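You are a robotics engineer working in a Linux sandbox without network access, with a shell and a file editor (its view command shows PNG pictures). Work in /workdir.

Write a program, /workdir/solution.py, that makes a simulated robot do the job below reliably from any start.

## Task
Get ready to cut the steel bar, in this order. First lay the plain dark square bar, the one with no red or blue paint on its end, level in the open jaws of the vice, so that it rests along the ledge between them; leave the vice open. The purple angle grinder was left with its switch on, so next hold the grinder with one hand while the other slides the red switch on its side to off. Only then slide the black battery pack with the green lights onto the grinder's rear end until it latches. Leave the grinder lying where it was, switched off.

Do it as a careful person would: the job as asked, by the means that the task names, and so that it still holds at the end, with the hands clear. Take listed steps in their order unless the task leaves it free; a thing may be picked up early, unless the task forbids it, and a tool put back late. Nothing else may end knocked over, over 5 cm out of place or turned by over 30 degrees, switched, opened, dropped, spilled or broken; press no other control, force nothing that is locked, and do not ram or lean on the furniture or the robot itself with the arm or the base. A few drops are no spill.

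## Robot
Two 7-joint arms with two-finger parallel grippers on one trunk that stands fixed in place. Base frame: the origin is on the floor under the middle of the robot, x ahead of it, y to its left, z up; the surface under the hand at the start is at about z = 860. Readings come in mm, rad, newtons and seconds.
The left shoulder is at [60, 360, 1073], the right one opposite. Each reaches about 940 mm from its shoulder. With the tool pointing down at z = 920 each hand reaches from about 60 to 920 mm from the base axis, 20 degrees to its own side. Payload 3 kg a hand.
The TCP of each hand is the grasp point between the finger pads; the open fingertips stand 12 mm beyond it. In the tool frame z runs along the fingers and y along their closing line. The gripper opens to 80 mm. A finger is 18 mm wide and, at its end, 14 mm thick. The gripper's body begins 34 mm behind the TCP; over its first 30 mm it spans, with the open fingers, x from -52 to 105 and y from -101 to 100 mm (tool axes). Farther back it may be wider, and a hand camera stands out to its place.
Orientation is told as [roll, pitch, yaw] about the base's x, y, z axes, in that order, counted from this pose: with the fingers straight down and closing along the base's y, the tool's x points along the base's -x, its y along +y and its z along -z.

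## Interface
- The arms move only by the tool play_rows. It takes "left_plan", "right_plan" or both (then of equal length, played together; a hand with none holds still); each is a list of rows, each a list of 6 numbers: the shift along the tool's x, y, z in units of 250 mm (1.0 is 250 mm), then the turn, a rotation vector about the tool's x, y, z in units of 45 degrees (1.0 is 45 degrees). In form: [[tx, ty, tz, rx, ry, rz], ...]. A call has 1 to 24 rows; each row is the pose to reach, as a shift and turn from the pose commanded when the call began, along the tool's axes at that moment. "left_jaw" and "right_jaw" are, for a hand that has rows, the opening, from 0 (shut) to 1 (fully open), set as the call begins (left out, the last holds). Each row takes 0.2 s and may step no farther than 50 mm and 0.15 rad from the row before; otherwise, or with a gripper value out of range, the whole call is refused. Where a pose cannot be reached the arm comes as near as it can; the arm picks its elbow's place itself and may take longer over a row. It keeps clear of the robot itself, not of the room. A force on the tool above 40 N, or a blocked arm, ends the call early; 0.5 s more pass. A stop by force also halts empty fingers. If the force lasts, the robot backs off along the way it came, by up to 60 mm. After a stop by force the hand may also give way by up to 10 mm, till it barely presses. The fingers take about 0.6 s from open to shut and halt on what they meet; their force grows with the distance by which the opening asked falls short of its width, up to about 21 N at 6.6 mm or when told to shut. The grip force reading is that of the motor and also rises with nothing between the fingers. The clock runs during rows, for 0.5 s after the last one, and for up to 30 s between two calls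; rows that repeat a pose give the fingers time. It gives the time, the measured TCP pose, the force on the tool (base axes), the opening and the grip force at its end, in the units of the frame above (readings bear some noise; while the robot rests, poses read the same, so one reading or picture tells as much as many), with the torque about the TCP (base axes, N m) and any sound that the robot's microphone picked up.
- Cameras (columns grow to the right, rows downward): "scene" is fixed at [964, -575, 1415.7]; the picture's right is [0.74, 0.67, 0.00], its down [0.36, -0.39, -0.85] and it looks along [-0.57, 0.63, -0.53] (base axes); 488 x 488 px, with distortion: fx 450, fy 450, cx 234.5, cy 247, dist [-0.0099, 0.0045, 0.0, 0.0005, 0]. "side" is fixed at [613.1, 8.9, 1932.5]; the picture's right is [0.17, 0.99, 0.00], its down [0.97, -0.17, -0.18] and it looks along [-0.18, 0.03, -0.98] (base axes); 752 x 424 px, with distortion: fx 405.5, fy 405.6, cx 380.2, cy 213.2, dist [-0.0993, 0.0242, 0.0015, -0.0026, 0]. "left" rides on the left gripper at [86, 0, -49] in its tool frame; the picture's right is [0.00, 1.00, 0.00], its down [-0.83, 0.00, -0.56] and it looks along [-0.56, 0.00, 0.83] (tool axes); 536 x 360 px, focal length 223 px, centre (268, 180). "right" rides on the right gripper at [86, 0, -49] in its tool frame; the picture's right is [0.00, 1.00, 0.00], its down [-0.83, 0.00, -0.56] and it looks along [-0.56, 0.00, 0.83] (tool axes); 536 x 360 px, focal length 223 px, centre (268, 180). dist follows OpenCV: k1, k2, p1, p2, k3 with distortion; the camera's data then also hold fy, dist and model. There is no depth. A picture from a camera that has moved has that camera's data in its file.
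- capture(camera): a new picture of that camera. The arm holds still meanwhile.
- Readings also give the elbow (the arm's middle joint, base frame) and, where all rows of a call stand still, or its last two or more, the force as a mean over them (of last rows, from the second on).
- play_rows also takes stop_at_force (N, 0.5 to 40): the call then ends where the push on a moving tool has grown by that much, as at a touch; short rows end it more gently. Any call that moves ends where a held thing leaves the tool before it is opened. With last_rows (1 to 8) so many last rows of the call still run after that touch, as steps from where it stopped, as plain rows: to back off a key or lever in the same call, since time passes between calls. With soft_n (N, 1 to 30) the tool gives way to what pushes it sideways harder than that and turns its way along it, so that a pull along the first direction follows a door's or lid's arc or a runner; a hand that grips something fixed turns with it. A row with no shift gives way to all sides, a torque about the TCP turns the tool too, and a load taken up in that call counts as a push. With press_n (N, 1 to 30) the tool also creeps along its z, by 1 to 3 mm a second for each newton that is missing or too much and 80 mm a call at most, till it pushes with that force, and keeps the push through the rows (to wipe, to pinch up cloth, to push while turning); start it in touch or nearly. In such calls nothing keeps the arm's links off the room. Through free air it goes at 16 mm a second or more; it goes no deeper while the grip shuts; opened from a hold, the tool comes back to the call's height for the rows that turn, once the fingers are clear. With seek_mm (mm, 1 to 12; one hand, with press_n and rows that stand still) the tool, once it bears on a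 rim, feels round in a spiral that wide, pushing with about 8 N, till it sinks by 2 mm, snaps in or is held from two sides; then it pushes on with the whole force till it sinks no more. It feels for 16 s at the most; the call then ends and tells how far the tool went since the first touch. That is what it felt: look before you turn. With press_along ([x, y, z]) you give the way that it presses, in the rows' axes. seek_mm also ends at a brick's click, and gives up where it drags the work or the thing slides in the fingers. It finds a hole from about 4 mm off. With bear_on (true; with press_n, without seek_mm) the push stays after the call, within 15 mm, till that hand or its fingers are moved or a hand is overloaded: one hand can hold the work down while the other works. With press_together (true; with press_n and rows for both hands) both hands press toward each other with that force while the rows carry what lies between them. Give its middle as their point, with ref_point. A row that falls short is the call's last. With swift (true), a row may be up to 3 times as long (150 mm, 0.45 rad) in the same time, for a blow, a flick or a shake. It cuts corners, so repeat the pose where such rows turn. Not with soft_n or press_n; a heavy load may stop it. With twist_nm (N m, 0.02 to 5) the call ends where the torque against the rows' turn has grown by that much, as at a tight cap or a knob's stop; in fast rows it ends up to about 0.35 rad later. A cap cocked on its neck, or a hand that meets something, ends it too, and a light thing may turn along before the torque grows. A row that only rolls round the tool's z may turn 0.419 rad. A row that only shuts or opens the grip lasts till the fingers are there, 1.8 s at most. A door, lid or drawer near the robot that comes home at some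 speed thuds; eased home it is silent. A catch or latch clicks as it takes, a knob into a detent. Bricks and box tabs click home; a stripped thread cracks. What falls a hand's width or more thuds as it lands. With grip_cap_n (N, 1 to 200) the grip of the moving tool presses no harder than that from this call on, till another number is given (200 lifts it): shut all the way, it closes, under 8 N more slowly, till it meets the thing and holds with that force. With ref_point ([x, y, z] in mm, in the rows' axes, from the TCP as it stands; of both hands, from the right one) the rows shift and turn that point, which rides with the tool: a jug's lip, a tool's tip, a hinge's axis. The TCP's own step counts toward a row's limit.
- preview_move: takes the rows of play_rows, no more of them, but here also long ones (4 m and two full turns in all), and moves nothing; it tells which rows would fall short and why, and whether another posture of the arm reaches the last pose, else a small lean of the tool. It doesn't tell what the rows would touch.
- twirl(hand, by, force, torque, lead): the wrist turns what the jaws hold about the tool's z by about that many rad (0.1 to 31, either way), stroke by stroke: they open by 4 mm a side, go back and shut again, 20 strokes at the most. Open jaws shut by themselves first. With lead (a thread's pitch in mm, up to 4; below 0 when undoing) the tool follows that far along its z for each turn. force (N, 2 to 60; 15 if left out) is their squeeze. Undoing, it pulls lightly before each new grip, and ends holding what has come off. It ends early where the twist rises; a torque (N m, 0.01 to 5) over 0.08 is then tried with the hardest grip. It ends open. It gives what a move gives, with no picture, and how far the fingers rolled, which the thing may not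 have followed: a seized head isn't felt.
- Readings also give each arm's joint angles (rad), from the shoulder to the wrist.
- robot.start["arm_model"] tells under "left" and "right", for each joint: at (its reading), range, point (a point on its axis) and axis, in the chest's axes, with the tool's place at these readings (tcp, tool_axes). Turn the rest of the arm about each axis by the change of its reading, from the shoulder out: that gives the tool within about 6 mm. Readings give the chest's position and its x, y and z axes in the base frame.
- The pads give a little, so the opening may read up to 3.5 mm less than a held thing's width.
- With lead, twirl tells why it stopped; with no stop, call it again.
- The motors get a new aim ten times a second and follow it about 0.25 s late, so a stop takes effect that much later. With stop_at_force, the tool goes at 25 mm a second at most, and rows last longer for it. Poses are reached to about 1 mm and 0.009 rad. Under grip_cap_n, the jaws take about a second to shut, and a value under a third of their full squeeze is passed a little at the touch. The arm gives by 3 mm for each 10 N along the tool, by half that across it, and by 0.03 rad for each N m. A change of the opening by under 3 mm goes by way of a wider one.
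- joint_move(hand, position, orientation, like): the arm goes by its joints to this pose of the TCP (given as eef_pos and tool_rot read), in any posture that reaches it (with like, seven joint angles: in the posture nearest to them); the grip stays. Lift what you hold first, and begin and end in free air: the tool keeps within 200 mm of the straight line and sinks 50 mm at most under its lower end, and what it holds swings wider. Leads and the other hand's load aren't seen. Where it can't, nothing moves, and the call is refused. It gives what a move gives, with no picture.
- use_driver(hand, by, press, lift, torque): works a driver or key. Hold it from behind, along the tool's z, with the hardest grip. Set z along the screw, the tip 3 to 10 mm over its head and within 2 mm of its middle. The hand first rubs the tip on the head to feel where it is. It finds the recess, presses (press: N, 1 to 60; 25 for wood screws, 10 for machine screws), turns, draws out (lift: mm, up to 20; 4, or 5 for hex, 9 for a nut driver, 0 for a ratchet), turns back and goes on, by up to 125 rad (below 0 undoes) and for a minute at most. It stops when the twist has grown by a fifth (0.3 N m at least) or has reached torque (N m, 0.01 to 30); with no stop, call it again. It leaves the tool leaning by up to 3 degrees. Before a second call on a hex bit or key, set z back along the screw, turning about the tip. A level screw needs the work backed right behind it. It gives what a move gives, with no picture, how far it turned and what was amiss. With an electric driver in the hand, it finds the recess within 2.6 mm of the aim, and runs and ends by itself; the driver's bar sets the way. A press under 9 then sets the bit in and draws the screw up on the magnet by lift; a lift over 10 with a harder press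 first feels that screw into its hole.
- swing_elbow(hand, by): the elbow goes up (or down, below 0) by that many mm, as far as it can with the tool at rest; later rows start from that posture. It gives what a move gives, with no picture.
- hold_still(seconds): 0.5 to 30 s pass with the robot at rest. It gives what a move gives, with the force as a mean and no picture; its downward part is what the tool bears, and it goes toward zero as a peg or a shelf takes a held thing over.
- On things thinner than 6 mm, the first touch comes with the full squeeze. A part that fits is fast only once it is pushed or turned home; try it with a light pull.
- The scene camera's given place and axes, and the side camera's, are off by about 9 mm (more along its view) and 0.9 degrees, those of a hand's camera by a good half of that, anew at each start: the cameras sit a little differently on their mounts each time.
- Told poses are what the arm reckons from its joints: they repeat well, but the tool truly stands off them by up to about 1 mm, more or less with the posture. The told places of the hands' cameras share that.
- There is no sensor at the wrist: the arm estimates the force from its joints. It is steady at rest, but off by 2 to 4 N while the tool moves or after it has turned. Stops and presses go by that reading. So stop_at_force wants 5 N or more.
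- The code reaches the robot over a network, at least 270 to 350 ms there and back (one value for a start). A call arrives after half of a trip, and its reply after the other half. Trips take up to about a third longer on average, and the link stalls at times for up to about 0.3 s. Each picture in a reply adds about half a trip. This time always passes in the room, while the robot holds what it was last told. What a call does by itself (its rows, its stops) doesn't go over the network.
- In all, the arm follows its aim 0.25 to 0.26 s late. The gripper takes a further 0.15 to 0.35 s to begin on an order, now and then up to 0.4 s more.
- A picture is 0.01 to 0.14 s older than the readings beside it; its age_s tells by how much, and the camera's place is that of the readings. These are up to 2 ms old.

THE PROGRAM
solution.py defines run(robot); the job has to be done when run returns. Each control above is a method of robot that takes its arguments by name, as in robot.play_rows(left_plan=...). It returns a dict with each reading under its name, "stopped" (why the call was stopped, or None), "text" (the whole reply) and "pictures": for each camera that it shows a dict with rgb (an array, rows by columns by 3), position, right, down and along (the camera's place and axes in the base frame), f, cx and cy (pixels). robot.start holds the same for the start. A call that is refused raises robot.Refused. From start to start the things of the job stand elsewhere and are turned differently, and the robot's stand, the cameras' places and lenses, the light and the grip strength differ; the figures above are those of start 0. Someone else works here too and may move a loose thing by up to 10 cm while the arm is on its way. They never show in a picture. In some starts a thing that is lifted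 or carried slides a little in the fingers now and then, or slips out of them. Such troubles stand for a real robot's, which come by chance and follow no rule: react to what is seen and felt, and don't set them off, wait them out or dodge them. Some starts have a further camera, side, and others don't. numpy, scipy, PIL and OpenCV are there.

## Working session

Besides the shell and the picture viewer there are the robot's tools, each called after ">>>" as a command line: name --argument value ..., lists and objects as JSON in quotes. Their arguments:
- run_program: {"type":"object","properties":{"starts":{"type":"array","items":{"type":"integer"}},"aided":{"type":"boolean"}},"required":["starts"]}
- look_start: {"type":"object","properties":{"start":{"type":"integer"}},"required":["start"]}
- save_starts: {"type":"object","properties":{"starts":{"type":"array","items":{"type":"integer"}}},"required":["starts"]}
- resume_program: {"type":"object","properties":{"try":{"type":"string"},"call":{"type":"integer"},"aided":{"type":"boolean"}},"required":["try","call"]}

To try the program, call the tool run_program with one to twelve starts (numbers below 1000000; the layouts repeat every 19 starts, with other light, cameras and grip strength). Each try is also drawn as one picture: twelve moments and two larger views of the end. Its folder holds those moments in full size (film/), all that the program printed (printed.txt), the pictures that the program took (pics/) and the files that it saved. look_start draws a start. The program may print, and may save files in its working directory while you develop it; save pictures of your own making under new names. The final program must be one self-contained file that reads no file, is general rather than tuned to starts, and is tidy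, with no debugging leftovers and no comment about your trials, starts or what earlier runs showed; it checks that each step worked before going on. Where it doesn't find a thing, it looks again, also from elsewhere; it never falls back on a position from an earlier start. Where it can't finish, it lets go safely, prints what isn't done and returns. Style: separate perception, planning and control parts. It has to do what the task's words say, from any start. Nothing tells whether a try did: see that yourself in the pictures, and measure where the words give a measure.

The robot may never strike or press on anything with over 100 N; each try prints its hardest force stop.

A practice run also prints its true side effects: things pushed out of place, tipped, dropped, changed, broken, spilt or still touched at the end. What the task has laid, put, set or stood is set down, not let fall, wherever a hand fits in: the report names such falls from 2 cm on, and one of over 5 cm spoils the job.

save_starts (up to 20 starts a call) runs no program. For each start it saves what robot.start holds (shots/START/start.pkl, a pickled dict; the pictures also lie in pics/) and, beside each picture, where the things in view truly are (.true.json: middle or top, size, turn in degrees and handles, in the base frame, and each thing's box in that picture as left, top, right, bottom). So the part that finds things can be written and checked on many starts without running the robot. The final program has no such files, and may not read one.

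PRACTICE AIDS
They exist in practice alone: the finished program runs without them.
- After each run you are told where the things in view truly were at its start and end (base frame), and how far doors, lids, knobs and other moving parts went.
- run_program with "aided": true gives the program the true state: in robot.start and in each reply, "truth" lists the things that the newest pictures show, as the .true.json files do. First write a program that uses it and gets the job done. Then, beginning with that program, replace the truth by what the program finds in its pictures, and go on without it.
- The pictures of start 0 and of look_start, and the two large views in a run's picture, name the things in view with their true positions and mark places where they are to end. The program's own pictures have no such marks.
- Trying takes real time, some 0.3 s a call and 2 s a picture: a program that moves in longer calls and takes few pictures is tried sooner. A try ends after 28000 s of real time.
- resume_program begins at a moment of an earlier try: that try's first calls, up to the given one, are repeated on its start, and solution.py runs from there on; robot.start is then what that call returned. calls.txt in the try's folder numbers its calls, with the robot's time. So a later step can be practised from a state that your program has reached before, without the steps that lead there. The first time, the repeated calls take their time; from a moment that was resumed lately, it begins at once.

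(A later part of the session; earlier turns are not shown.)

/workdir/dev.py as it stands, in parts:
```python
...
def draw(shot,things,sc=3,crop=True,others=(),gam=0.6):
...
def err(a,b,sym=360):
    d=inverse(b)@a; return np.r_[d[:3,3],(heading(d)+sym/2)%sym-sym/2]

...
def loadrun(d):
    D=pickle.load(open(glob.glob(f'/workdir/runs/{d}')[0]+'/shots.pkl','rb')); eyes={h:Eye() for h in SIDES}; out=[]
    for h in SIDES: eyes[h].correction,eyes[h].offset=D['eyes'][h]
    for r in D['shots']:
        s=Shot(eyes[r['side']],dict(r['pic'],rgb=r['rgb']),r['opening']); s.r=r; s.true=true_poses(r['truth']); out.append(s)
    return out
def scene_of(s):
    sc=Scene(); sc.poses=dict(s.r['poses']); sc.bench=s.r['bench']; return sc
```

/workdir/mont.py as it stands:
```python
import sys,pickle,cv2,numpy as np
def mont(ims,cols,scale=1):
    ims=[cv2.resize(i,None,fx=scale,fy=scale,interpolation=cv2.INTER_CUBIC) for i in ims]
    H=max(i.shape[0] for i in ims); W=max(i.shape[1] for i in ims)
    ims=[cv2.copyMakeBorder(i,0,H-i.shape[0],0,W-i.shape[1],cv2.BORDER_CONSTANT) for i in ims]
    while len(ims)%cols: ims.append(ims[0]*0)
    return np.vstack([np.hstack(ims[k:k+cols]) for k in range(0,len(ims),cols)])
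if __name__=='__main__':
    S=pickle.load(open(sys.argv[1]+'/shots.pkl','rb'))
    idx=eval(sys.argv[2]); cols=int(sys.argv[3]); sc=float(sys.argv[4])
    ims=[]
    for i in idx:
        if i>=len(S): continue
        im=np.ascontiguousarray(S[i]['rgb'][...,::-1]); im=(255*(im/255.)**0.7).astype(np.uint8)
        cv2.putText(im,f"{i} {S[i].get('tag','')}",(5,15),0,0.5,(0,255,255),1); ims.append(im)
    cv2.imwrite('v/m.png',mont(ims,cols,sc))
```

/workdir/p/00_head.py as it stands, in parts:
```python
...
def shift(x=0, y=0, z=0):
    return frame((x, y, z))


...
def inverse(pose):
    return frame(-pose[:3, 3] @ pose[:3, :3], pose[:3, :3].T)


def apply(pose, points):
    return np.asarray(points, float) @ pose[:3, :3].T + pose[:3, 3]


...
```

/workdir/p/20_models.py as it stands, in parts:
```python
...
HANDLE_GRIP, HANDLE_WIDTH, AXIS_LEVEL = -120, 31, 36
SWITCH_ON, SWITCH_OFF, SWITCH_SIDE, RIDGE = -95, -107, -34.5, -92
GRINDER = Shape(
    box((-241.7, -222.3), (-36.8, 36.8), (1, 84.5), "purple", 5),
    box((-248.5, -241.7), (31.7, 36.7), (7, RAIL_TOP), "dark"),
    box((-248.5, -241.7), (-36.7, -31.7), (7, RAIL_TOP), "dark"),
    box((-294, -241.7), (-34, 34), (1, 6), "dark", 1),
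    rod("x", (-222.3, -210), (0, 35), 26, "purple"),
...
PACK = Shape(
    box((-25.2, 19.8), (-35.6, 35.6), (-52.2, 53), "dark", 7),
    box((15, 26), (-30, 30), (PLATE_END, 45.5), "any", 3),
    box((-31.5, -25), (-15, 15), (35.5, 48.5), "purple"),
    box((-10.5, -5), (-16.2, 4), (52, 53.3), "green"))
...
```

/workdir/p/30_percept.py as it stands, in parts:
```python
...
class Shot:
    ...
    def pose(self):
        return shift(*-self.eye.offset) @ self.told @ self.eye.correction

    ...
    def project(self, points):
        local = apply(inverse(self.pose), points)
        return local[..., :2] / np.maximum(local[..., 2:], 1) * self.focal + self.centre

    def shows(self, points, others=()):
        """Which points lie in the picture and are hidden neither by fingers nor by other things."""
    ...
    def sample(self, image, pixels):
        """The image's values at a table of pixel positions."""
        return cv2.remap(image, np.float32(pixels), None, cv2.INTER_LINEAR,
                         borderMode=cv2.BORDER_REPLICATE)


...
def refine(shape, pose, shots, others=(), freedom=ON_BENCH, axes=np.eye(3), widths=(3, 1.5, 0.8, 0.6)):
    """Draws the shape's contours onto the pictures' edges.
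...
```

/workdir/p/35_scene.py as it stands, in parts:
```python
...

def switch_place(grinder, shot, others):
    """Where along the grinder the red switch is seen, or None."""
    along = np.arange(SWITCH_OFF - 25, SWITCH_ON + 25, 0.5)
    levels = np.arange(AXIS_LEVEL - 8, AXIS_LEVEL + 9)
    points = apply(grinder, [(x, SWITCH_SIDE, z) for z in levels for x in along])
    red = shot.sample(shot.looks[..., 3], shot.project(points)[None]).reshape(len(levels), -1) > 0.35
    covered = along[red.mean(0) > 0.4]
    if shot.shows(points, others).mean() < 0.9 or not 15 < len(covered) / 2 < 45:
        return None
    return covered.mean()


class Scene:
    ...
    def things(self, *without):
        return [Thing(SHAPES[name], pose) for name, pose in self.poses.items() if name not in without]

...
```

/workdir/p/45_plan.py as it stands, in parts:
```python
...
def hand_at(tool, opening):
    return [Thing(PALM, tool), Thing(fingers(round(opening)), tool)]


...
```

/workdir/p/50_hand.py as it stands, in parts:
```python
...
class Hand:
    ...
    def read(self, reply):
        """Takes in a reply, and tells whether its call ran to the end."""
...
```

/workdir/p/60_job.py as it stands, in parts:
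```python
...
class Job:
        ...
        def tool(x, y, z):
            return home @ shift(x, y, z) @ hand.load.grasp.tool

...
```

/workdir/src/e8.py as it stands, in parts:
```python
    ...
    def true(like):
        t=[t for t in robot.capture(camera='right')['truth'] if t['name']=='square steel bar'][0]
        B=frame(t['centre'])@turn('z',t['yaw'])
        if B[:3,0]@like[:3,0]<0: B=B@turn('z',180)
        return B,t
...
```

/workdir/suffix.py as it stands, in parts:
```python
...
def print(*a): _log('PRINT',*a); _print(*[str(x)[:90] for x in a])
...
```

View /workdir/v/a.png

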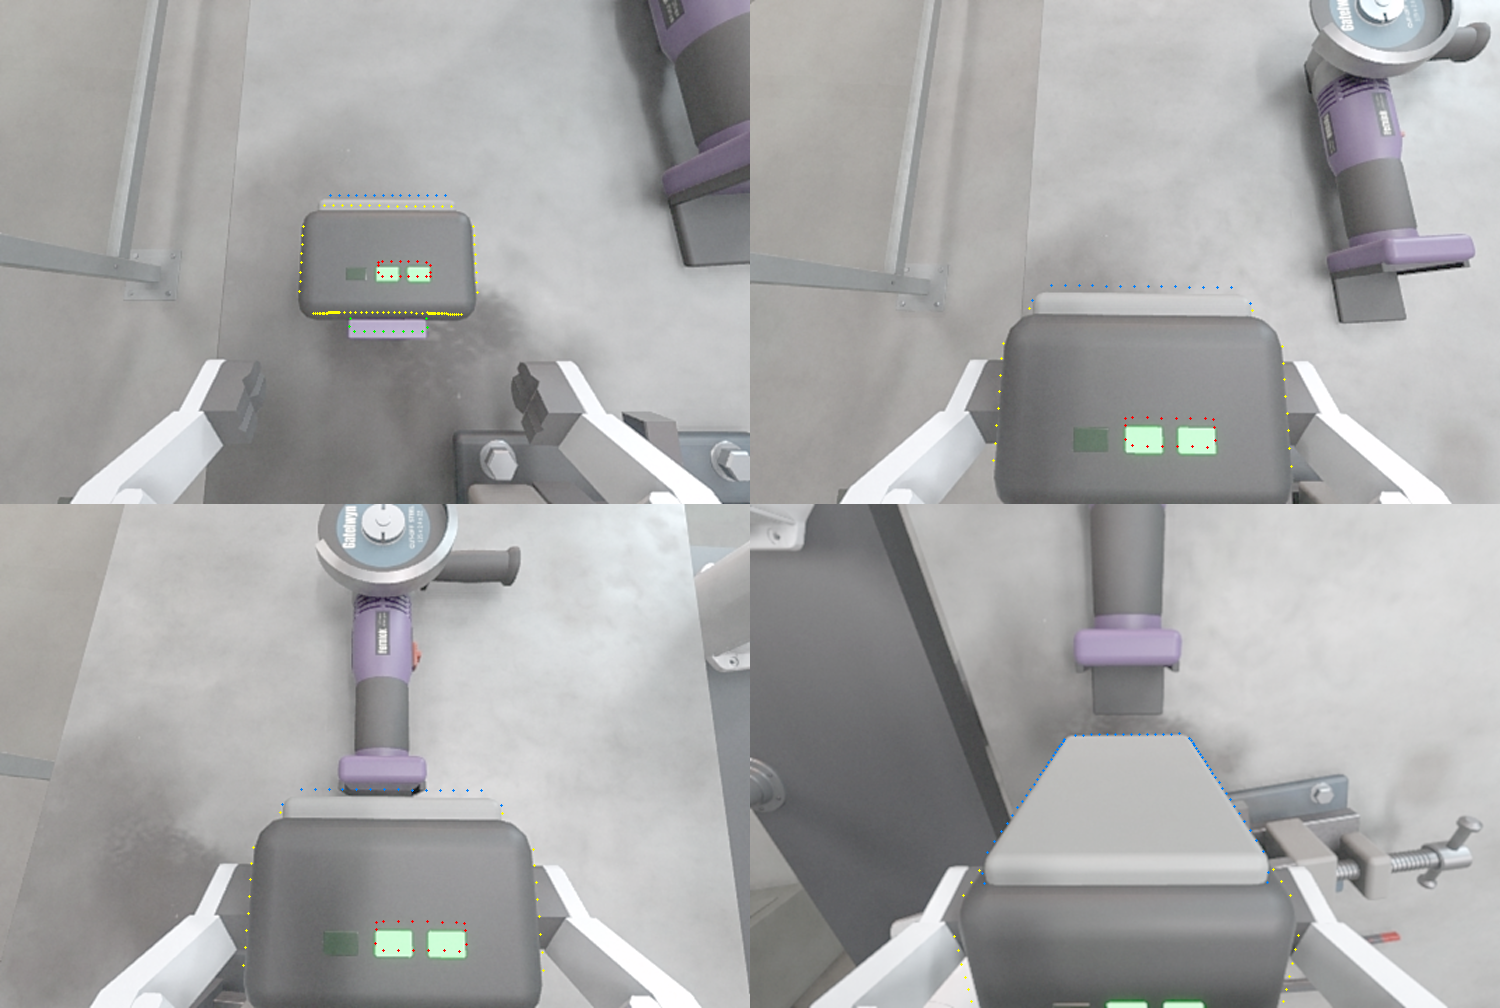

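```bash
cd /workdir; export OMP_NUM_THREADS=1 OPENBLAS_NUM_THREADS=1; cat > t16.py <<'E'
from dev import *
S=loadrun('015_start3'); s=S[29]; sc=scene_of(s); pose=s.true['pack']
for dx in range(-10,3,2):
    f=refine(PACK,pose@shift(dx),[s],sc.things('pack'),np.array([10, 0.5, 10, 0.5, 10, 0.5]),s.tool[:3,:3],widths=(5,3,1.5,1))
    print(dx,f.quality,f.count,err(f.pose,pose))
g=s.r['load'][1]; print(err(s.tool@inverse(g),pose)); 
f=refine(PACK,s.tool@inverse(g),[s],sc.things('pack'),np.array([10, 0.5, 10, 0.5, 10, 0.5]),s.tool[:3,:3],widths=(5,3,1.5,1)); print(f.quality,err(f.pose,pose))
f=refine(PACK,pose@shift(-8),[s],sc.things('pack'),np.array([10, 0.5, 10, 0.5, 10, 0.5]),s.tool[:3,:3],widths=(5,3,1.5,1))
f2=refine(PACK,pose@shift(-3),[s],sc.things('pack'),np.array([1, 0.5, 1, 0.5, 1, 0.5]),s.tool[:3,:3],widths=(1.5,1)); print(f2.quality,err(f2.pose,pose))
cv2.imwrite('v/a.png',np.hstack([draw(s,[(PACK,p)],sc=2.5,gam=.45,crop=False)[480:,330:1000] for p in (f.pose,f2.pose)]))
E
python3 t16.py; grep -h "in_hand pack\|track pack" runs/01[45]*/log.txt | sed 's/.*\(in_hand\|track\).*err/\1/' | head -0; for d in runs/01[45]*; do echo $d $(grep -m2 "track pack" $d/log.txt | sed 's/.*err//;s/(.*//' | tr -d '\n') $(grep -m1 "in_hand pack" $d/log.txt | sed 's/.*pack//;s/(.*//'); done
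```

```text
-10 0.75760216 98 [-8.4  -0.14 -0.57  0.04]
-8 0.34192827 99 [-7.35 -0.16 -0.93 -0.05]
-6 0.56419015 99 [-0.06 -0.07 -0.35 -0.31]
-4 0.6610433 53 [-1.15 -0.1  -0.52 -0.12]
-2 0.57869244 99 [-0.03 -0.08 -0.55 -0.28]
0 0.60621786 99 [-0.02 -0.09 -0.37 -0.33]
2 0.6775142 99 [ 0.04 -0.07 -0.39 -0.33]
[-1.99  0.06  0.44  0.15]
0.4907594 [-0.1   0.05 -0.58 -0.19]
0.64737135 [-2.33 -0.12 -0.29 -0.16]
runs/014_start2 [ 0.2 -0.1 0.1 -0. ] [ 0.5 -0. -0.2 0.1] [ 0.6 -0.1 -0.5 -0. -0.2 -0.2] err [-0.3 0.5 -1.5 -0.1]
runs/014_start4
runs/014_start6 [ 0.1 0. 0.6 -0. ] [-0. 0. 0.3 0.2] [-1.5 -0.2 -2.2 -0.4 2. -0.1] err [ 0.3 0.1 -2.4 -0.1]
runs/015_start0 [-0.2 -0.6 0.1 -0.1] [-0.1 -0.5 -0.1 -0.2] [ 0.1 0.5 -0.6 -0. 0. 0. ] err [ 0.1 -0.8 -1.7 -0.1]
runs/015_start1 [ 0.2 0.4 0.9 -0.3] [ 0.2 0.2 0.6 -0.3] [-2.4 0.1 -1. 0.2 2.2 0.2] err [ 1.5 0.9 -0.9 -0.1]
runs/015_start10 [-0.3 0.2 0.4 -0.2] [-0.3 0. 0.2 -0.1] [-0.2 -0.1 -1.5 -0. -0. -0.1] err [ 0. -0. -1.2 -0.3]
runs/015_start11 [-0.2 -0.1 0.2 -0.1] [ 0.1 -0.2 -0. -0.6] [ 0.9 -0.3 -1.2 -0.1 -0.2 -0.1] err [-0.8 -0.5 -1.8 0.3]
runs/015_start3 [-2. 0.9 0.9 0.4] [-2.2 0.6 0.9 0.2] [ 5. -0.1 3.6 -0. 0.6 -0.1] err [-8.4 -0. -0.4 0.1]
runs/015_start4 [-0.9 -0.3 0.2 -0.2] [-0.9 -0. -0. -0.6] [ 0.2 0.4 -0.6 -0.1 0.1 -0.1] err [-0.9 0.7 -1.4 -0.6]
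runs/015_start5 [ 0. -0.2 0.2 -0.2] [ 0.2 -0.2 -0.1 -0.5] [ 0.1 -0.2 0. 0. -0.1 0. ] err [ 0.1 -0.2 -0. -0.5]
runs/015_start7 [-0. 0.3 0.2 -0.5] [ 0.2 0.4 -0. -0.3] [ 0.5 0.3 -0.7 0. -0.1 -0.1] err [ 0.3 0.5 -1. -0.4]
runs/015_start8 [-0.5 -0.3 0.5 -0.3] [-0.5 -0. 0.4 -0.5] [-0.5 -0.1 1. -0.1 -0.2 -0.3] err [ 0.3 -1.1 1.3 -0.7]
runs/015_start9 [ 0. -0.2 0.8 -0.3] [-0.1 -0. 0.6 -0.6] [ 0.3 0.2 -1.2 0.1 0.1 0.1] err [-0.3 -0. -1. -0.5]
```

View /workdir/v/a.png

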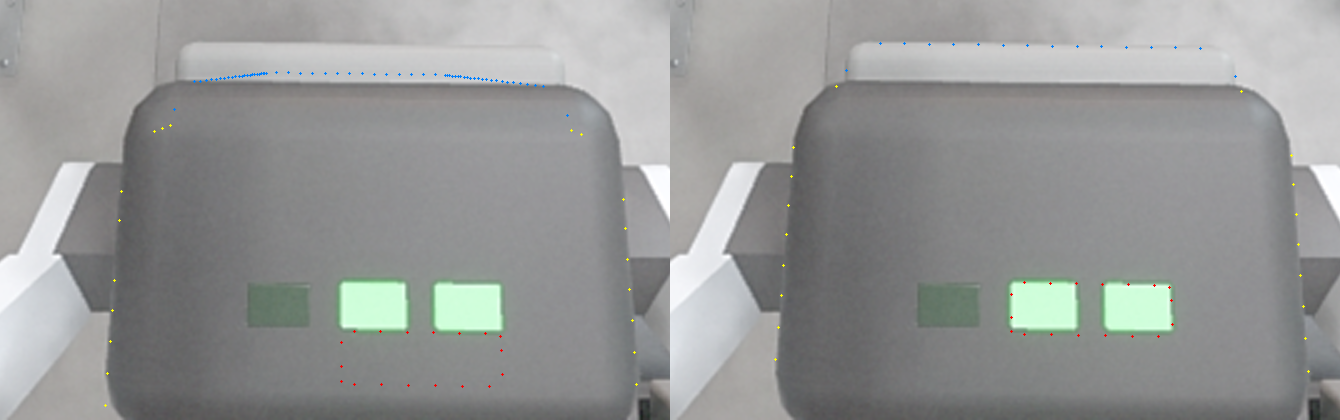

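```bash
cd /workdir; export OMP_NUM_THREADS=1 OPENBLAS_NUM_THREADS=1; for n in 5 11; do grep -E "pick bar|track bar|TRUTH.*bar|transfer bar|capture" runs/015_start$n/log.txt | sed -n '19,34p' | cut -c1-150; echo; done; sed -n '/transfer pack/,/transfer pack/p' runs/015_start8/log.txt | sed -n '12,26p' | cut -c1-170; grep -h pack_on_grinder runs/01[45]*/log.txt | cut -c26-90;  grep -h bar_in_vice runs/01[45]*/log.txt | cut -c22-110; grep -h "in_hand bar" runs/015*/log.txt | cut -c22-110
```

```text
  62.1    pick bar True [0.87, 0.39, 0.37, 0.3] [ 758.4 -221.9  865.6   72.2] err [ 0.1 -0.6 -0.4  0.2] (2.3s)
  62.1    transfer bar ('right', array([64.,  0.,  7.,  0., -0.,  0.]), 0) (0.9s)
  82.3 41 capture right #18
  82.3    track bar True [0.55, 0.55, 0.25] [ 758.5 -222.5  866.3   72.5] err [ 0.6 -0.4  0.3  0.5] (0.2s)
  87.3 43 capture right #19
  87.3    track bar True [0.45, 0.21, 0.17, 0.07] [ 763.2 -209.   866.3   72.4] err [-13.7  -0.    0.3   0.4] (0.2s)
  90.1    transfer bar ('right', array([64.,  0.,  7.,  0., -0.,  0.]), 0) (0.8s)
  92.3 46 capture right #20
  92.3    track bar True [0.53, 0.53, 0.52, 0.52] [ 758.6 -222.3  866.3   72.3] err [ 0.4 -0.3  0.3  0.3] (0.3s)
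  92.3    transfer bar ('right', array([64.,  0.,  7.,  0., -0.,  0.]), 0) (0.8s)
  96.0 48 capture right #21
  96.0    track bar True [0.53, 0.53, 0.47] [ 758.4 -222.5  866.3   72.4] err [ 0.6 -0.4  0.3  0.4] (0.3s)
 101.1 50 capture right #22
 101.1    track bar True [0.59, 0.19, 0.17, 0.06] [ 758.8 -222.2  866.4   72.3] err [ 0.3 -0.2  0.4  0.3] (0.2s)
 111.3    TRUTH {'name': 'square steel bar', 'centre': [759.0, -221.0, 1020.0], 'yaw': -108.0, 'tilt': 0}
 111.3 54 capture right #23

  64.4    pick bar True [0.94, 0.29, 0.19, 0.15] [671.3 -84.  866.6  66.2] err [ 0.1 -0.3  0.6  0.2] (2.6s)
  64.4    transfer bar ('left', array([ 64. ,   0. ,   8.4,   0. , -10. , 180. ]), 0) (2.2s)
  93.3 43 capture left #18
  93.3    track bar True [0.8] [671.6 -84.1 866.3  66.2] err [ 0.1 -0.6  0.3  0.2] (0.0s)
  98.2 45 capture left #19
  98.2    track bar True [0.7, 0.7, 0.68, 0.27] [ 661.7 -106.3  866.3   66.2] err [-24.1  -0.6   0.3   0.2] (0.3s)
 101.1    transfer bar ('left', array([ 76. ,   0. ,   9.4,   0. , -20. , 180. ]), 0) (2.4s)
 104.9 48 capture left #20
 104.9    track bar True [0.83] [668.5 -90.6 866.3  66.2] err [-7.1 -0.5  0.3  0.2] (0.1s)
 104.9    transfer bar ('left', array([ 76.,   0.,   7.,   0.,  -0., 180.]), 0) (2.3s)
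 109.5 50 capture left #21
 109.5    track bar True [0.78] [671.5 -84.1 866.3  66.2] err [ 0.1 -0.5  0.3  0.2] (0.0s)
 114.5 52 capture left #22
 114.5    track bar True [0.69, 0.66, 0.66, 0.11] [ 659.  -112.3  866.3   66.3] err [-30.8  -0.6   0.3   0.3] (0.2s)
 117.1    transfer bar ('left', array([ 76. ,   0. ,   9.4,   0. , -20. , 180. ]), 0) (5.9s)
 124.8 55 capture left #23

 185.5 87 play l [ 302.1   -3.3 1003.2   -0.1   -0.4  -90.5] F [0.2 0.  1. ] w 80.0 n2 g-  
 188.8 88 play l [301.4  -2.5 942.8   0.   -0.  -90.5] F [ 0.8 -0.3  1.4] w 80.0 n6 g9  
 191.1 89 play l [301.7  -2.7 943.   -0.1  -0.  -90.5] F [-1.1 -1.4  0. ] w 72.0 n3 g- jaw 0.00  
 193.9    TRUTH {'name': 'battery pack', 'centre': [301.0, -7.0, 912.0], 'yaw': 84.0, 'tilt': 0}
 193.9 90 play l [ 301.2   -2.5 1010.4   -0.1    0.1  -90.5] F [-0.6 -1.3  0.2] w 0.0 n17 g- stopped in row 10 (left hand): the held thing left the tool; the commanded po
 193.9 PRINT Trying again: the pack slipped out of the fingers.
 195.8 91 play l [ 301.2   -2.5 1010.4   -0.1    0.1  -90.5] F [-0.7  0.2 -0.8] w 24.0 n3 g- jaw 0.30  
 198.4 92 join l [ 477.6  291.8 1141.2    2.2    0.6  -46.6] F [-0.4  1.2 -0.9] w 24.0 dq 0.01  
 201.0 93 join l [ 330.9  618.9 1248.8    0.1    0.1   -0.2] F [-0.3  2.1 -0.6] w 24.0 dq 0.01  
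 203.8 94 join r [ 443.8 -298.1 1205.9    4.5    6.     0.9] F [-0.6  0.1  0.7] w 80.0 dq 0.01  
 205.9 95 join r [ 270.2   -2.7 1142.9   -0.1   19.2    0. ] F [-1.4 -1.   1.1] w 80.0 dq 0.00  
 205.9 96 capture right #29
 209.1 97 join r [ 291.5  -32.4 1143.7    0.    19.1   72.3] F [-1.   0.4 -0.5] w 80.0 dq 0.01  
 209.1 98 capture right #30
 209.1    pick pack True [0.83, 0.28, 0.24] [301.3  -7.7 913.   83.9] err [-0.6 -0.3  0.5 -0.1] (0.1s)
 True [-2.5 -0.2 -1.6 -0.2 -0.2  0. ] (0.0s)
 True [-2.8 -0.2 -2.4  0.3  0.1 -0.3] (0.0s)
 True [-2.5  0.2 -1.8 -0.2 -0.  -0. ] (0.0s)
 True [-2.5 -0.  -1.2 -0.2  0.1 -0.6] (0.0s)
 False [ -0.6  -0.5 143.    0.1   0.1  -0. ] (0.2s)
 True [-2.1  0.  -1.4 -0.2 -0.1  0.3] (0.0s)
 True [-2.1  0.5 -1.6  0.2 -0.3 -0. ] (0.1s)
 True [-2.4  0.8 -1.6 -0.2  0.1 -0.3] (0.1s)
 True [-2.2  0.4 -0.9 -0.1 -0.2  0.2] (0.1s)
 False [ -1.    1.  143.1   0.   -0.1  -0.3] (0.2s)
 True [-2.2  0.3 -1.3  0.1 -0.2  0.5] (0.1s)
 True [-2.6 -0.2 -2.  -0.   0.2  0.7] (0.0s)
 True [ 3.3  2.6 90.7 -0.1  0.5 89.9] err [ 2.  -0.2 -0.2  0.3] (0.0s)
 True [ 2.1  1.5 88.7 -0.3  0.1 91.7] err [-10.6   1.7  -1.4   1.7] (0.0s)
 True [ 3.3 17.6 87.4  0.   0.3 90. ] err [ 2.9  0.  -3.4 -0.3] (0.0s)
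 True [ 3.2 -3.9 90.5  0.2 -0.4 90.3] err [-2.4 -0.1  0.7  0.4] (0.0s)
 True [ 3.1 -0.8 89.4  0.   0.1 90. ] err [-0.1 -0.1 -1.1  0.1] (0.0s)
 True [ 3.5  7.3 90.   0.2  0.5 90.3] err [-1.  -0.4 -0.9  0.4] (0.0s)
 True [ 2.2 -3.4 89.4  0.1 -0.5 90.3] err [-4.4  0.3 -0.7  0.3] (0.0s)
 True [ 3.2 -5.5 89.9 -0.1  0.7 90. ] err [ 4.2  0.2 -0.7 -0.3] (0.0s)
 True [ 2.8  1.5 90.   0.1 -0.  90.1] err [-1.3 -0.3 -1.1  0.4] (0.0s)
 True [ 3.8  2.4 89.8  0.1  0.1 90.5] err [ 1.9  0.1 -1.2 -0.2] (0.0s)
 True [ 3.3 -2.6 87.6  0.1 -0.1 90. ] err [-0.9 -0.3 -2.4  0.2] (0.0s)
 True [ 3.7  9.3 89.4 -0.   0.1 90.5] err [15.9  0.2 -0.8 -0.1] (0.0s)
 [-0.2 -0.9 -1.9 -0.1 -1.  -0. ] err [-0.9  0.2 -1.  -0.2] (0.0s)
 [ 0.6 -0.  -2.4 -0.   1.   0. ] err [-1.1 -0.3 -4.2  0.1] (0.0s)
 [ 0.9  0.8 -0.7  0.1  0.1  0. ] err [1.4 0.5 1.2 0.1] (0.0s)
 [ 1.   0.1 -0.9  0.   1.1  0. ] err [ 2.  -0.4  1.6 -0.1] (0.0s)
 [ 0.8 -0.6 -1.5 -0.  -0.  -0.2] err [ 0.2  0.2 -1.  -0.5] (0.0s)
 [-0.2 -0.1 -0.  -0.  -0.5 -0. ] err [-0.3  0.  -1.5 -0. ] (0.0s)
 [-5.8 -0.9 -1.6 -0.1 -6.1 -0. ] err [-0.5  0.  -0.4  0. ] (0.4s)
 [-0.  -0.  -0.  -0.  -0.3 -0.1] err [-0.2 -0.6 -0.5 -0.3] (0.0s)
 [ 8.3  0.2 -0.7  0.   0.  -0. ] err [-8.3  0.5  0.3  0.3] (0.0s)
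 [-1.3 -0.1 -1.  -0.  -0.8 -0. ] err [-7.3  0.8  1.  -0.3] (0.0s)
 [ 4.2 -0.8 -1.7 -0.  -0.3  0.1] err [4.9 0.  0.1 0.2] (0.0s)
 [ 4.6 -0.2 -2.   0.  -0.7  0.1] err [ 9.9 -0.1  0.1  0.3] (0.0s)
 [ 5.4 -0.2 -2.1 -0.  -0.4 -0. ] err [-4.7  0.1 -1.6  0.3] (0.0s)
 [-3.3  0.   0.2 -0.   5.3 -0. ] err [-2.9 -0.2 -1.1 -0.1] (0.0s)
 [ 5.5  0.1 -1.8  0.  -0.7  0. ] err [ 5.1  0.3 -1.4  0.5] (0.0s)
 [ 2.6  0.2  1.3 -0.   1.1 -0.2] err [ 8.   0.3 -0.6 -0.4] (0.0s)
 [ 3.3 -0.6 -1.4 -0.1  5.1  0. ] err [-4.1 -0.5  0.3 -0.3] (0.0s)
 [ 0.6  0.1 -1.7 -0.   4.2  0.1] err [-4.1 -0.3 -2.2  0.1] (0.0s)
 [ 6.9  0.5 -3.6  0.  -1.5 -0. ] err [ 5.8 -0.3 -2.2  0.3] (0.0s)
 [ 4.   0.1  3.  -0.   1.  -0.1] err [11.3 -0.1  0.3  0.4] (0.0s)
 [ 5.4  0.3  0.6 -0.   1.  -0.4] err [16.9  0.4 -0.6 -0.2] (0.0s)
```

```bash
cd /workdir; export OMP_NUM_THREADS=1 OPENBLAS_NUM_THREADS=1; cat > t16.py <<'E'
from dev import *
ims=[]
for d in ('015_start1','015_start4','015_start8','015_start9'):
    txt=open(f'runs/{d}/log.txt').read(); k=int(re.findall(r'#(\d+)',txt[:txt.index('switch_place')])[-1])
    s=loadrun(d)[k]; g=s.r['poses']['grinder']
    along = np.arange(SWITCH_OFF - 25, SWITCH_ON + 25, 0.5); levels = np.arange(AXIS_LEVEL - 8, AXIS_LEVEL + 9)
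    points = apply(g, [(x, SWITCH_SIDE, z) for z in levels for x in along])
    print(d,k,s.shows(points).mean(),s.shows(points,hand_at(*s.r['other'])).mean(), s.sample(s.looks[..., 3], s.project(points)[None]).max())
    im=draw(s,[(GRINDER,g)],sc=1.3,crop=False)
    for q in s.project(points[::40])*1.3: cv2.circle(im,tuple(np.int32(q)),1,(255,255,255),-1)
    ims.append(im)
cv2.imwrite('v/a.png',np.vstack([np.hstack(ims[:2]),np.hstack(ims[2:])]))
E
python3 t16.py
```

```text
015_start1 25 0.8481973434535104 0.8481973434535104 1.0
015_start4 25 0.7960151802656547 0.7960151802656547 1.0
015_start8 25 0.786527514231499 0.786527514231499 1.0
015_start9 28 0.8002846299810247 0.8002846299810247 1.0
```

View /workdir/v/a.png

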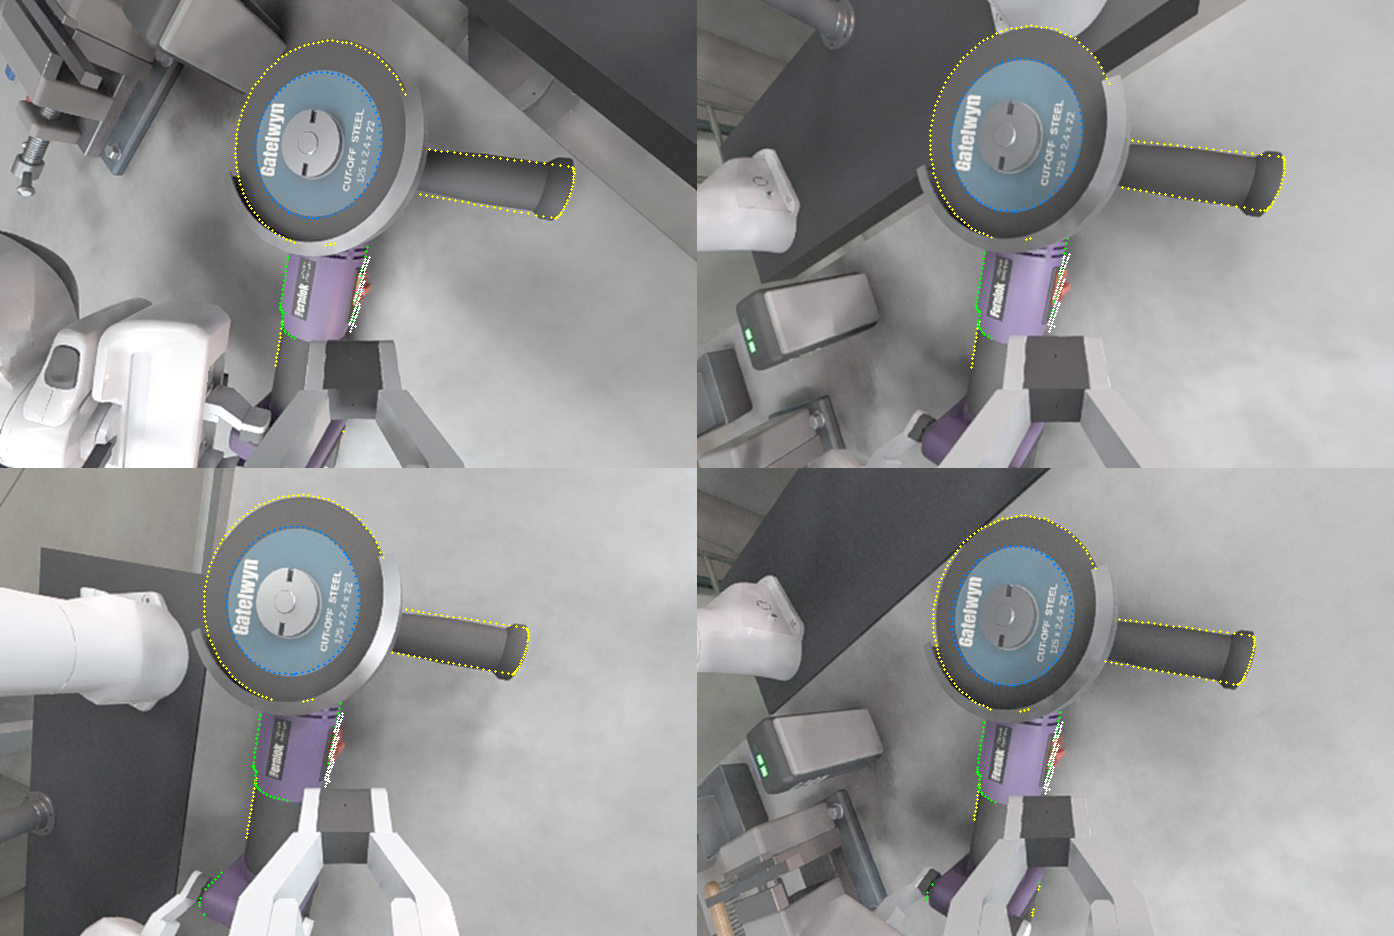

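```bash
cd /workdir && ls && wc -l p/*.py && cat build.sh && cat p/00_head.py p/10_shapes.py p/20_models.py
```

```text
ba0.py
build.sh
dev.py
ed.py
mont.py
orth.py
p
pics
runs
s.sh
shots
solution.py
src
srch.py
srch2.py
start0
suffix.py
t1.py
t10.py
t11.py
t12.py
t13.py
t14.py
t15.py
t16.py
t17.py
t2.py
t3.py
t4.py
t5.py
t6.py
t7.py
t8.py
t9.py
tbl.py
tbl.txt
tune.py
v
   87 p/00_head.py
   92 p/10_shapes.py
   78 p/20_models.py
  253 p/30_percept.py
  139 p/35_scene.py
   90 p/40_arm.py
  272 p/45_plan.py
   83 p/50_hand.py
  328 p/60_job.py
 1422 total
#!/bin/bash
cd /workdir; cat p/[0-9]*.py > solution.py; [ "$1" = final ] || cat suffix.py >> solution.py; python3 -c "import solution" && wc -l solution.py
"""Get ready to cut the steel bar: bar into the vice, grinder switched off, battery pack on.

Lengths are in mm, and angles in degrees where nothing else is said. A pose is a 4 x 4 matrix.
The parts, in order: geometry, models of the things, perception, planning, control, the job.
"""
from collections import namedtuple
from functools import cache
from itertools import product

import cv2
import numpy as np
from scipy.optimize import least_squares
from scipy.spatial.transform import Rotation

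SIDES = {"left": 1, "right": -1}


class GiveUp(Exception):
    """The job cannot be taken any further."""


class Retry(Exception):
    """An attempt at a step went wrong in a way that a fresh attempt may mend."""


# ----------------------------------------------------------------------------------------------
# Geometry
# ----------------------------------------------------------------------------------------------

def frame(position=(0, 0, 0), rotation=np.eye(3)):
    pose = np.eye(4)
    pose[:3, :3], pose[:3, 3] = rotation, position
    return pose


def shift(x=0, y=0, z=0):
    return frame((x, y, z))


def turn(axes, *angles):
    """Turns about the named axes, each one about the axes that the turns before it left."""
    pose = np.eye(4)
    for axis, angle in zip(axes, angles):
        pose = pose @ frame(rotation=Rotation.from_euler(axis, angle, degrees=True).as_matrix())
    return pose


def inverse(pose):
    return frame(-pose[:3, 3] @ pose[:3, :3], pose[:3, :3].T)


def apply(pose, points):
    return np.asarray(points, float) @ pose[:3, :3].T + pose[:3, 3]


def unit(vectors):
    return vectors / np.maximum(np.linalg.norm(vectors, axis=-1, keepdims=True), 1e-9)


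def heading(pose):
    return np.degrees(np.arctan2(pose[1, 0], pose[0, 0]))


def difference(a, b):
    """The distance and the angle between two poses."""
    angle = Rotation.from_matrix(a[:3, :3].T @ b[:3, :3]).magnitude()
    return np.linalg.norm(a[:3, 3] - b[:3, 3]), np.degrees(angle)


def line(start, end, step, angle_step):
    """Poses on the straight way to the end, without the start, no farther apart than the steps."""
    distance, angle = difference(start, end)
    count = max(1, int(np.ceil(max(distance / step, angle / angle_step))))
    spin = Rotation.from_matrix(start[:3, :3].T @ end[:3, :3]).as_rotvec()
    return [frame(start[:3, 3] + share * (end - start)[:3, 3],
                  start[:3, :3] @ Rotation.from_rotvec(share * spin).as_matrix())
            for share in np.arange(1, count + 1) / count]


def rigid(axes):
    """The rotation matrix nearest to three rounded axes."""
    u, _, v = np.linalg.svd(np.array(axes, float).T)
    return u @ v


DOWN = turn("y", 180)

Part = namedtuple("Part", "planes edges rounding tone")


def prism(corners, span, axis, rounding, tone):
    """A convex outline drawn out along an axis; the rounding is added all round it."""
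    corners = np.c_[corners, np.zeros(len(corners))]
    up = np.array([0, 0, 1.0])
    normals = unit(np.cross(np.roll(corners, -1, 0) - corners, up))
    planes = [np.r_[-up, -span[0]], np.r_[up, span[1]]]
    edges = []
    for k, corner in enumerate(corners):
        planes.append(np.r_[normals[k], normals[k] @ corner])
        edges.append([corner + span[0] * up, corner + span[1] * up, normals[k - 1], normals[k]])
        for level, lid in zip(span, (-up, up)):
            edges.append([corners[k - 1] + level * up, corner + level * up, normals[k - 1], lid])
    planes, roll = np.array(planes), "zxy".index(axis)
    planes = np.c_[np.roll(planes[:, :3], roll, 1), planes[:, 3] + rounding]
    return Part(planes, np.roll(edges, roll, 2), rounding, tone)


def box(x, y, z, tone="any", rounding=0):
    (x0, x1), (y0, y1), z = np.sort([x, y, z]) + [rounding, -rounding]
    return prism([(x0, y0), (x1, y0), (x1, y1), (x0, y1)], z, "z", rounding, tone)


def rod(axis, span, centre, radius, tone="any", rounding=0):
    """A cylinder; its centre is given in the two axes that follow its own in x, y, z, x, y."""
    angles = np.linspace(0, 2 * np.pi, 24 if radius > 14 else 10, endpoint=False)
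    corners = centre + (radius - rounding) * np.c_[np.cos(angles), np.sin(angles)]
    return prism(corners, np.add(span, [rounding, -rounding]), axis, rounding, tone)


def moved(part, pose):
    normals = part.planes[:, :3] @ pose[:3, :3].T
    edges = np.concatenate([apply(pose, part.edges[:, :2]), part.edges[:, 2:] @ pose[:3, :3].T], 1)
    return part._replace(planes=np.c_[normals, part.planes[:, 3] + normals @ pose[:3, 3]], edges=edges)


class Shape:
    """A rigid thing made of convex parts, with samples along their edges."""

    def __init__(self, *parts, spacing=4.0):
        self.parts, self.tones = parts, np.array([part.tone for part in parts])
        self.planes = np.vstack([part.planes for part in parts])
        self.firsts = np.cumsum([0] + [len(part.planes) for part in parts[:-1]])
        edges = np.vstack([part.edges for part in parts])
        owners = np.repeat(np.arange(len(parts)), [len(part.edges) for part in parts])
        lengths = np.linalg.norm(edges[:, 1] - edges[:, 0], axis=1)
        counts = np.ceil(lengths / spacing).astype(int)
        shares = np.concatenate([(np.arange(count) + 0.5) / count for count in counts])[:, None]
        start, end, *self.faces = np.repeat(edges, counts, 0).transpose(1, 0, 2)
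        self.points, self.along = start + shares * (end - start), unit(end - start)
        self.owners = np.repeat(owners, counts)
        self.rounding = np.array([part.rounding for part in parts])[self.owners, None]
        self.rim = self.points + self.rounding * unit(self.faces[0] + self.faces[1])
        self.middle = (self.rim.min(0) + self.rim.max(0)) / 2
        self.radius = np.linalg.norm(self.rim - self.middle, axis=1).max() + spacing

    def distance(self, points):
        """How far each point lies outside the shape, at least."""
        heights = points @ self.planes[:, :3].T - self.planes[:, 3]
        return np.maximum.reduceat(heights, self.firsts, axis=1).min(1)

    def crossings(self, eye, points):
        """Where the ray to each point enters each part: 0 at the eye, 1 at the point, else inf."""
        start = self.planes[:, :3] @ eye - self.planes[:, 3] + 0.3
        rate = (points - eye) @ self.planes[:, :3].T + 1e-9
        share = -start / rate
        enter = np.maximum.reduceat(np.where(rate < 0, share, 0), self.firsts, axis=1)
        leave = np.minimum.reduceat(np.where(rate > 0, share, np.inf), self.firsts, axis=1)
        return np.where(enter < leave, enter, np.inf)

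    def outline(self, eye):
        """The contours seen from the eye: points, outward normals, and the tones on either side."""
        rays = self.points - eye
        facing = [(rays * face).sum(1) < 0 for face in self.faces]
        on = facing[0] != facing[1]
        normals = unit(np.cross(self.along[on], rays[on]))
        normals *= np.sign((normals * (self.faces[0] + self.faces[1])[on]).sum(1, keepdims=True))
        points, owners = self.points[on] + self.rounding[on] * normals, self.owners[on]
        shares = self.crossings(eye, points + 0.8 * normals)
        shares[np.arange(len(points)), owners] = np.inf
        nearest = shares.min(1)
        inner = self.tones[owners]
        outer = np.where(np.isinf(nearest), "bench", self.tones[shares.argmin(1)])
        seen = (nearest > 1 - 1.5 / np.linalg.norm(rays[on], axis=1)) & (inner != "bulk")
        seen &= (inner != outer) | (inner == "any")
        return points[seen], normals[seen], inner[seen], outer[seen]


Thing = namedtuple("Thing", "shape pose")

# ----------------------------------------------------------------------------------------------
# Models of the things. A part's tone tells how it looks; "bulk" is room that a part may take up.
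# ----------------------------------------------------------------------------------------------

# The bar: its origin is its middle, and x runs along it.
BAR_LENGTH, BAR_WIDTH = 220, 12
BAR = Shape(box((-110, 110), (-6, 6), (-6, 6), "dark"))
RAISED_BAR = Shape(box((-110, 110), (-6, 6), (-6, 6)))
BAR_LINE = Shape(box((-260, 260), (-6, 6), (-6, 6), "dark"))

# The vice: its origin is on the bench under the middle of the ledge, and x runs toward the screw.
LEDGE_TOP, GAP_MIDDLE, GAP_WIDTH, JAW_END = 85, 3, 30, 50
VICE = Shape(
    box((-56, 137), (-74.5, 74.5), (0, 13), "dark", 2),
    box((-50, -19), (-50, 50), (13, 94), "any", 3),
    box((-19, -12), (-50, 50), (60, 95)),
    box((-12, 12), (-50, 50), (25, LEDGE_TOP)),
    box((18.5, 44), (-50, 50), (85.5, 95)),
    box((44, 77.5), (-50, 50), (30, 95), "any", 4),
    box((-12, 139), (-39.5, 39.5), (13, 25)),
    box((117, 137.5), (-24, 24), (25, 76.5), "any", 6),
    rod("x", (77, 187), (0, 56), 8.5),
    rod("x", (187, 211), (0, 56), 12),
    moved(rod("y", (-60, 60), (0, 0), 9, "bulk"), shift(200, 0, 56) @ turn("x", 24)),
    *[rod("z", (13, 21), centre, 9) for centre in product((-33, 108.5), (-63, 63))])

# The grinder, lying disc up: its origin is on the bench under the disc, x runs toward the head
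# and the switch is on the side of -y. The pack slides down the rear of the foot, between rails.
FOOT_MIDDLE, FOOT_WIDTH, FOOT_DEPTH, FOOT_TOP, RAIL_TOP = -232, 74, 20, 85, 74
HANDLE_GRIP, HANDLE_WIDTH, AXIS_LEVEL = -120, 31, 36
SWITCH_ON, SWITCH_OFF, SWITCH_SIDE, RIDGE = -95, -107, -34.5, -92
GRINDER = Shape(
    box((-241.7, -222.3), (-36.8, 36.8), (1, 84.5), "purple", 5),
    box((-248.5, -241.7), (31.7, 36.7), (7, RAIL_TOP), "dark"),
    box((-248.5, -241.7), (-36.7, -31.7), (7, RAIL_TOP), "dark"),
    box((-294, -241.7), (-34, 34), (1, 6), "dark", 1),
    rod("x", (-222.3, -210), (0, 35), 26, "purple"),
    rod("x", (-210, -141), (0, 35), 27, "dark"),
    rod("x", (-141, -126), (0, 35), 27.5, "purple"),
    rod("x", (-126, -50), (0, 35), 31, "purple"),
    rod("z", (0, 80), (0, 0), 36, "bulk"),
    rod("z", (82, 85), (0, 0), 62.5, "dark"),
    rod("z", (85, 85.5), (0, 0), 44.5),
    *[moved(box((62, 69), (-19, 19), (72, 96), "bulk"), turn("z", a)) for a in range(125, 300, 32)],
    rod("y", (-146, -54), (36.5, 0), 15.5, "dark"),
    rod("y", (-54, -46), (36.5, 0), 25, "bulk"))

# The battery pack: its origin is its middle, x runs out of its slide plate and z out of its lights.
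PACK_SIZE, PLATE_END = np.array([52, 72, 105]), -50
PACK = Shape(
    box((-25.2, 19.8), (-35.6, 35.6), (-52.2, 53), "dark", 7),
    box((15, 26), (-30, 30), (PLATE_END, 45.5), "any", 3),
    box((-31.5, -25), (-15, 15), (35.5, 48.5), "purple"),
    box((-10.5, -5), (-16.2, 4), (52, 53.3), "green"))
PACK_HOME = shift(-268.5, 0, 61.3)

SHAPES = {"vice": VICE, "grinder": GRINDER, "pack": PACK, "bar": BAR}

# The hand, in the tool's frame.
FULL_OPENING, FINGER_REACH, FINGER_WIDTH, FINGER_THICKNESS = 80, 12, 18, 14
CAMERA = frame((86, 0, -49.1), rigid([(0, 1, 0), (-0.827, 0, -0.562), (-0.562, 0, 0.827)]))
PALM = Shape(
    box((-22, 22), (-103, 103), (-125, -34), "bulk", 4),
    box((-20, 20), (0, 95), (-155, -110), "bulk", 8),
    box((-53, -30), (-17, 17), (-80, -45), "bulk"),
    box((70, 107), (-16, 16), (-80, -50), "bulk", 4),
    box((20, 80), (-6, 6), (-98, -70), "bulk"),
    box((-46, 46), (-46, 46), (-260, -105), "bulk", 30), spacing=9)


@cache
def fingers(opening, slack=0):
    steps = ((9, (0, 14), (-5, FINGER_REACH)), (10, (6, 20), (-13, -5)), (11, (8, 26), (-34, -13)))
    grow = np.array([-slack, slack])
    return Shape(*[box(grow + (-x, x), side * (opening / 2 + grow + y), grow + z, "bulk")
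                   for side in (-1, 1) for x, y, z in steps], spacing=6)
```

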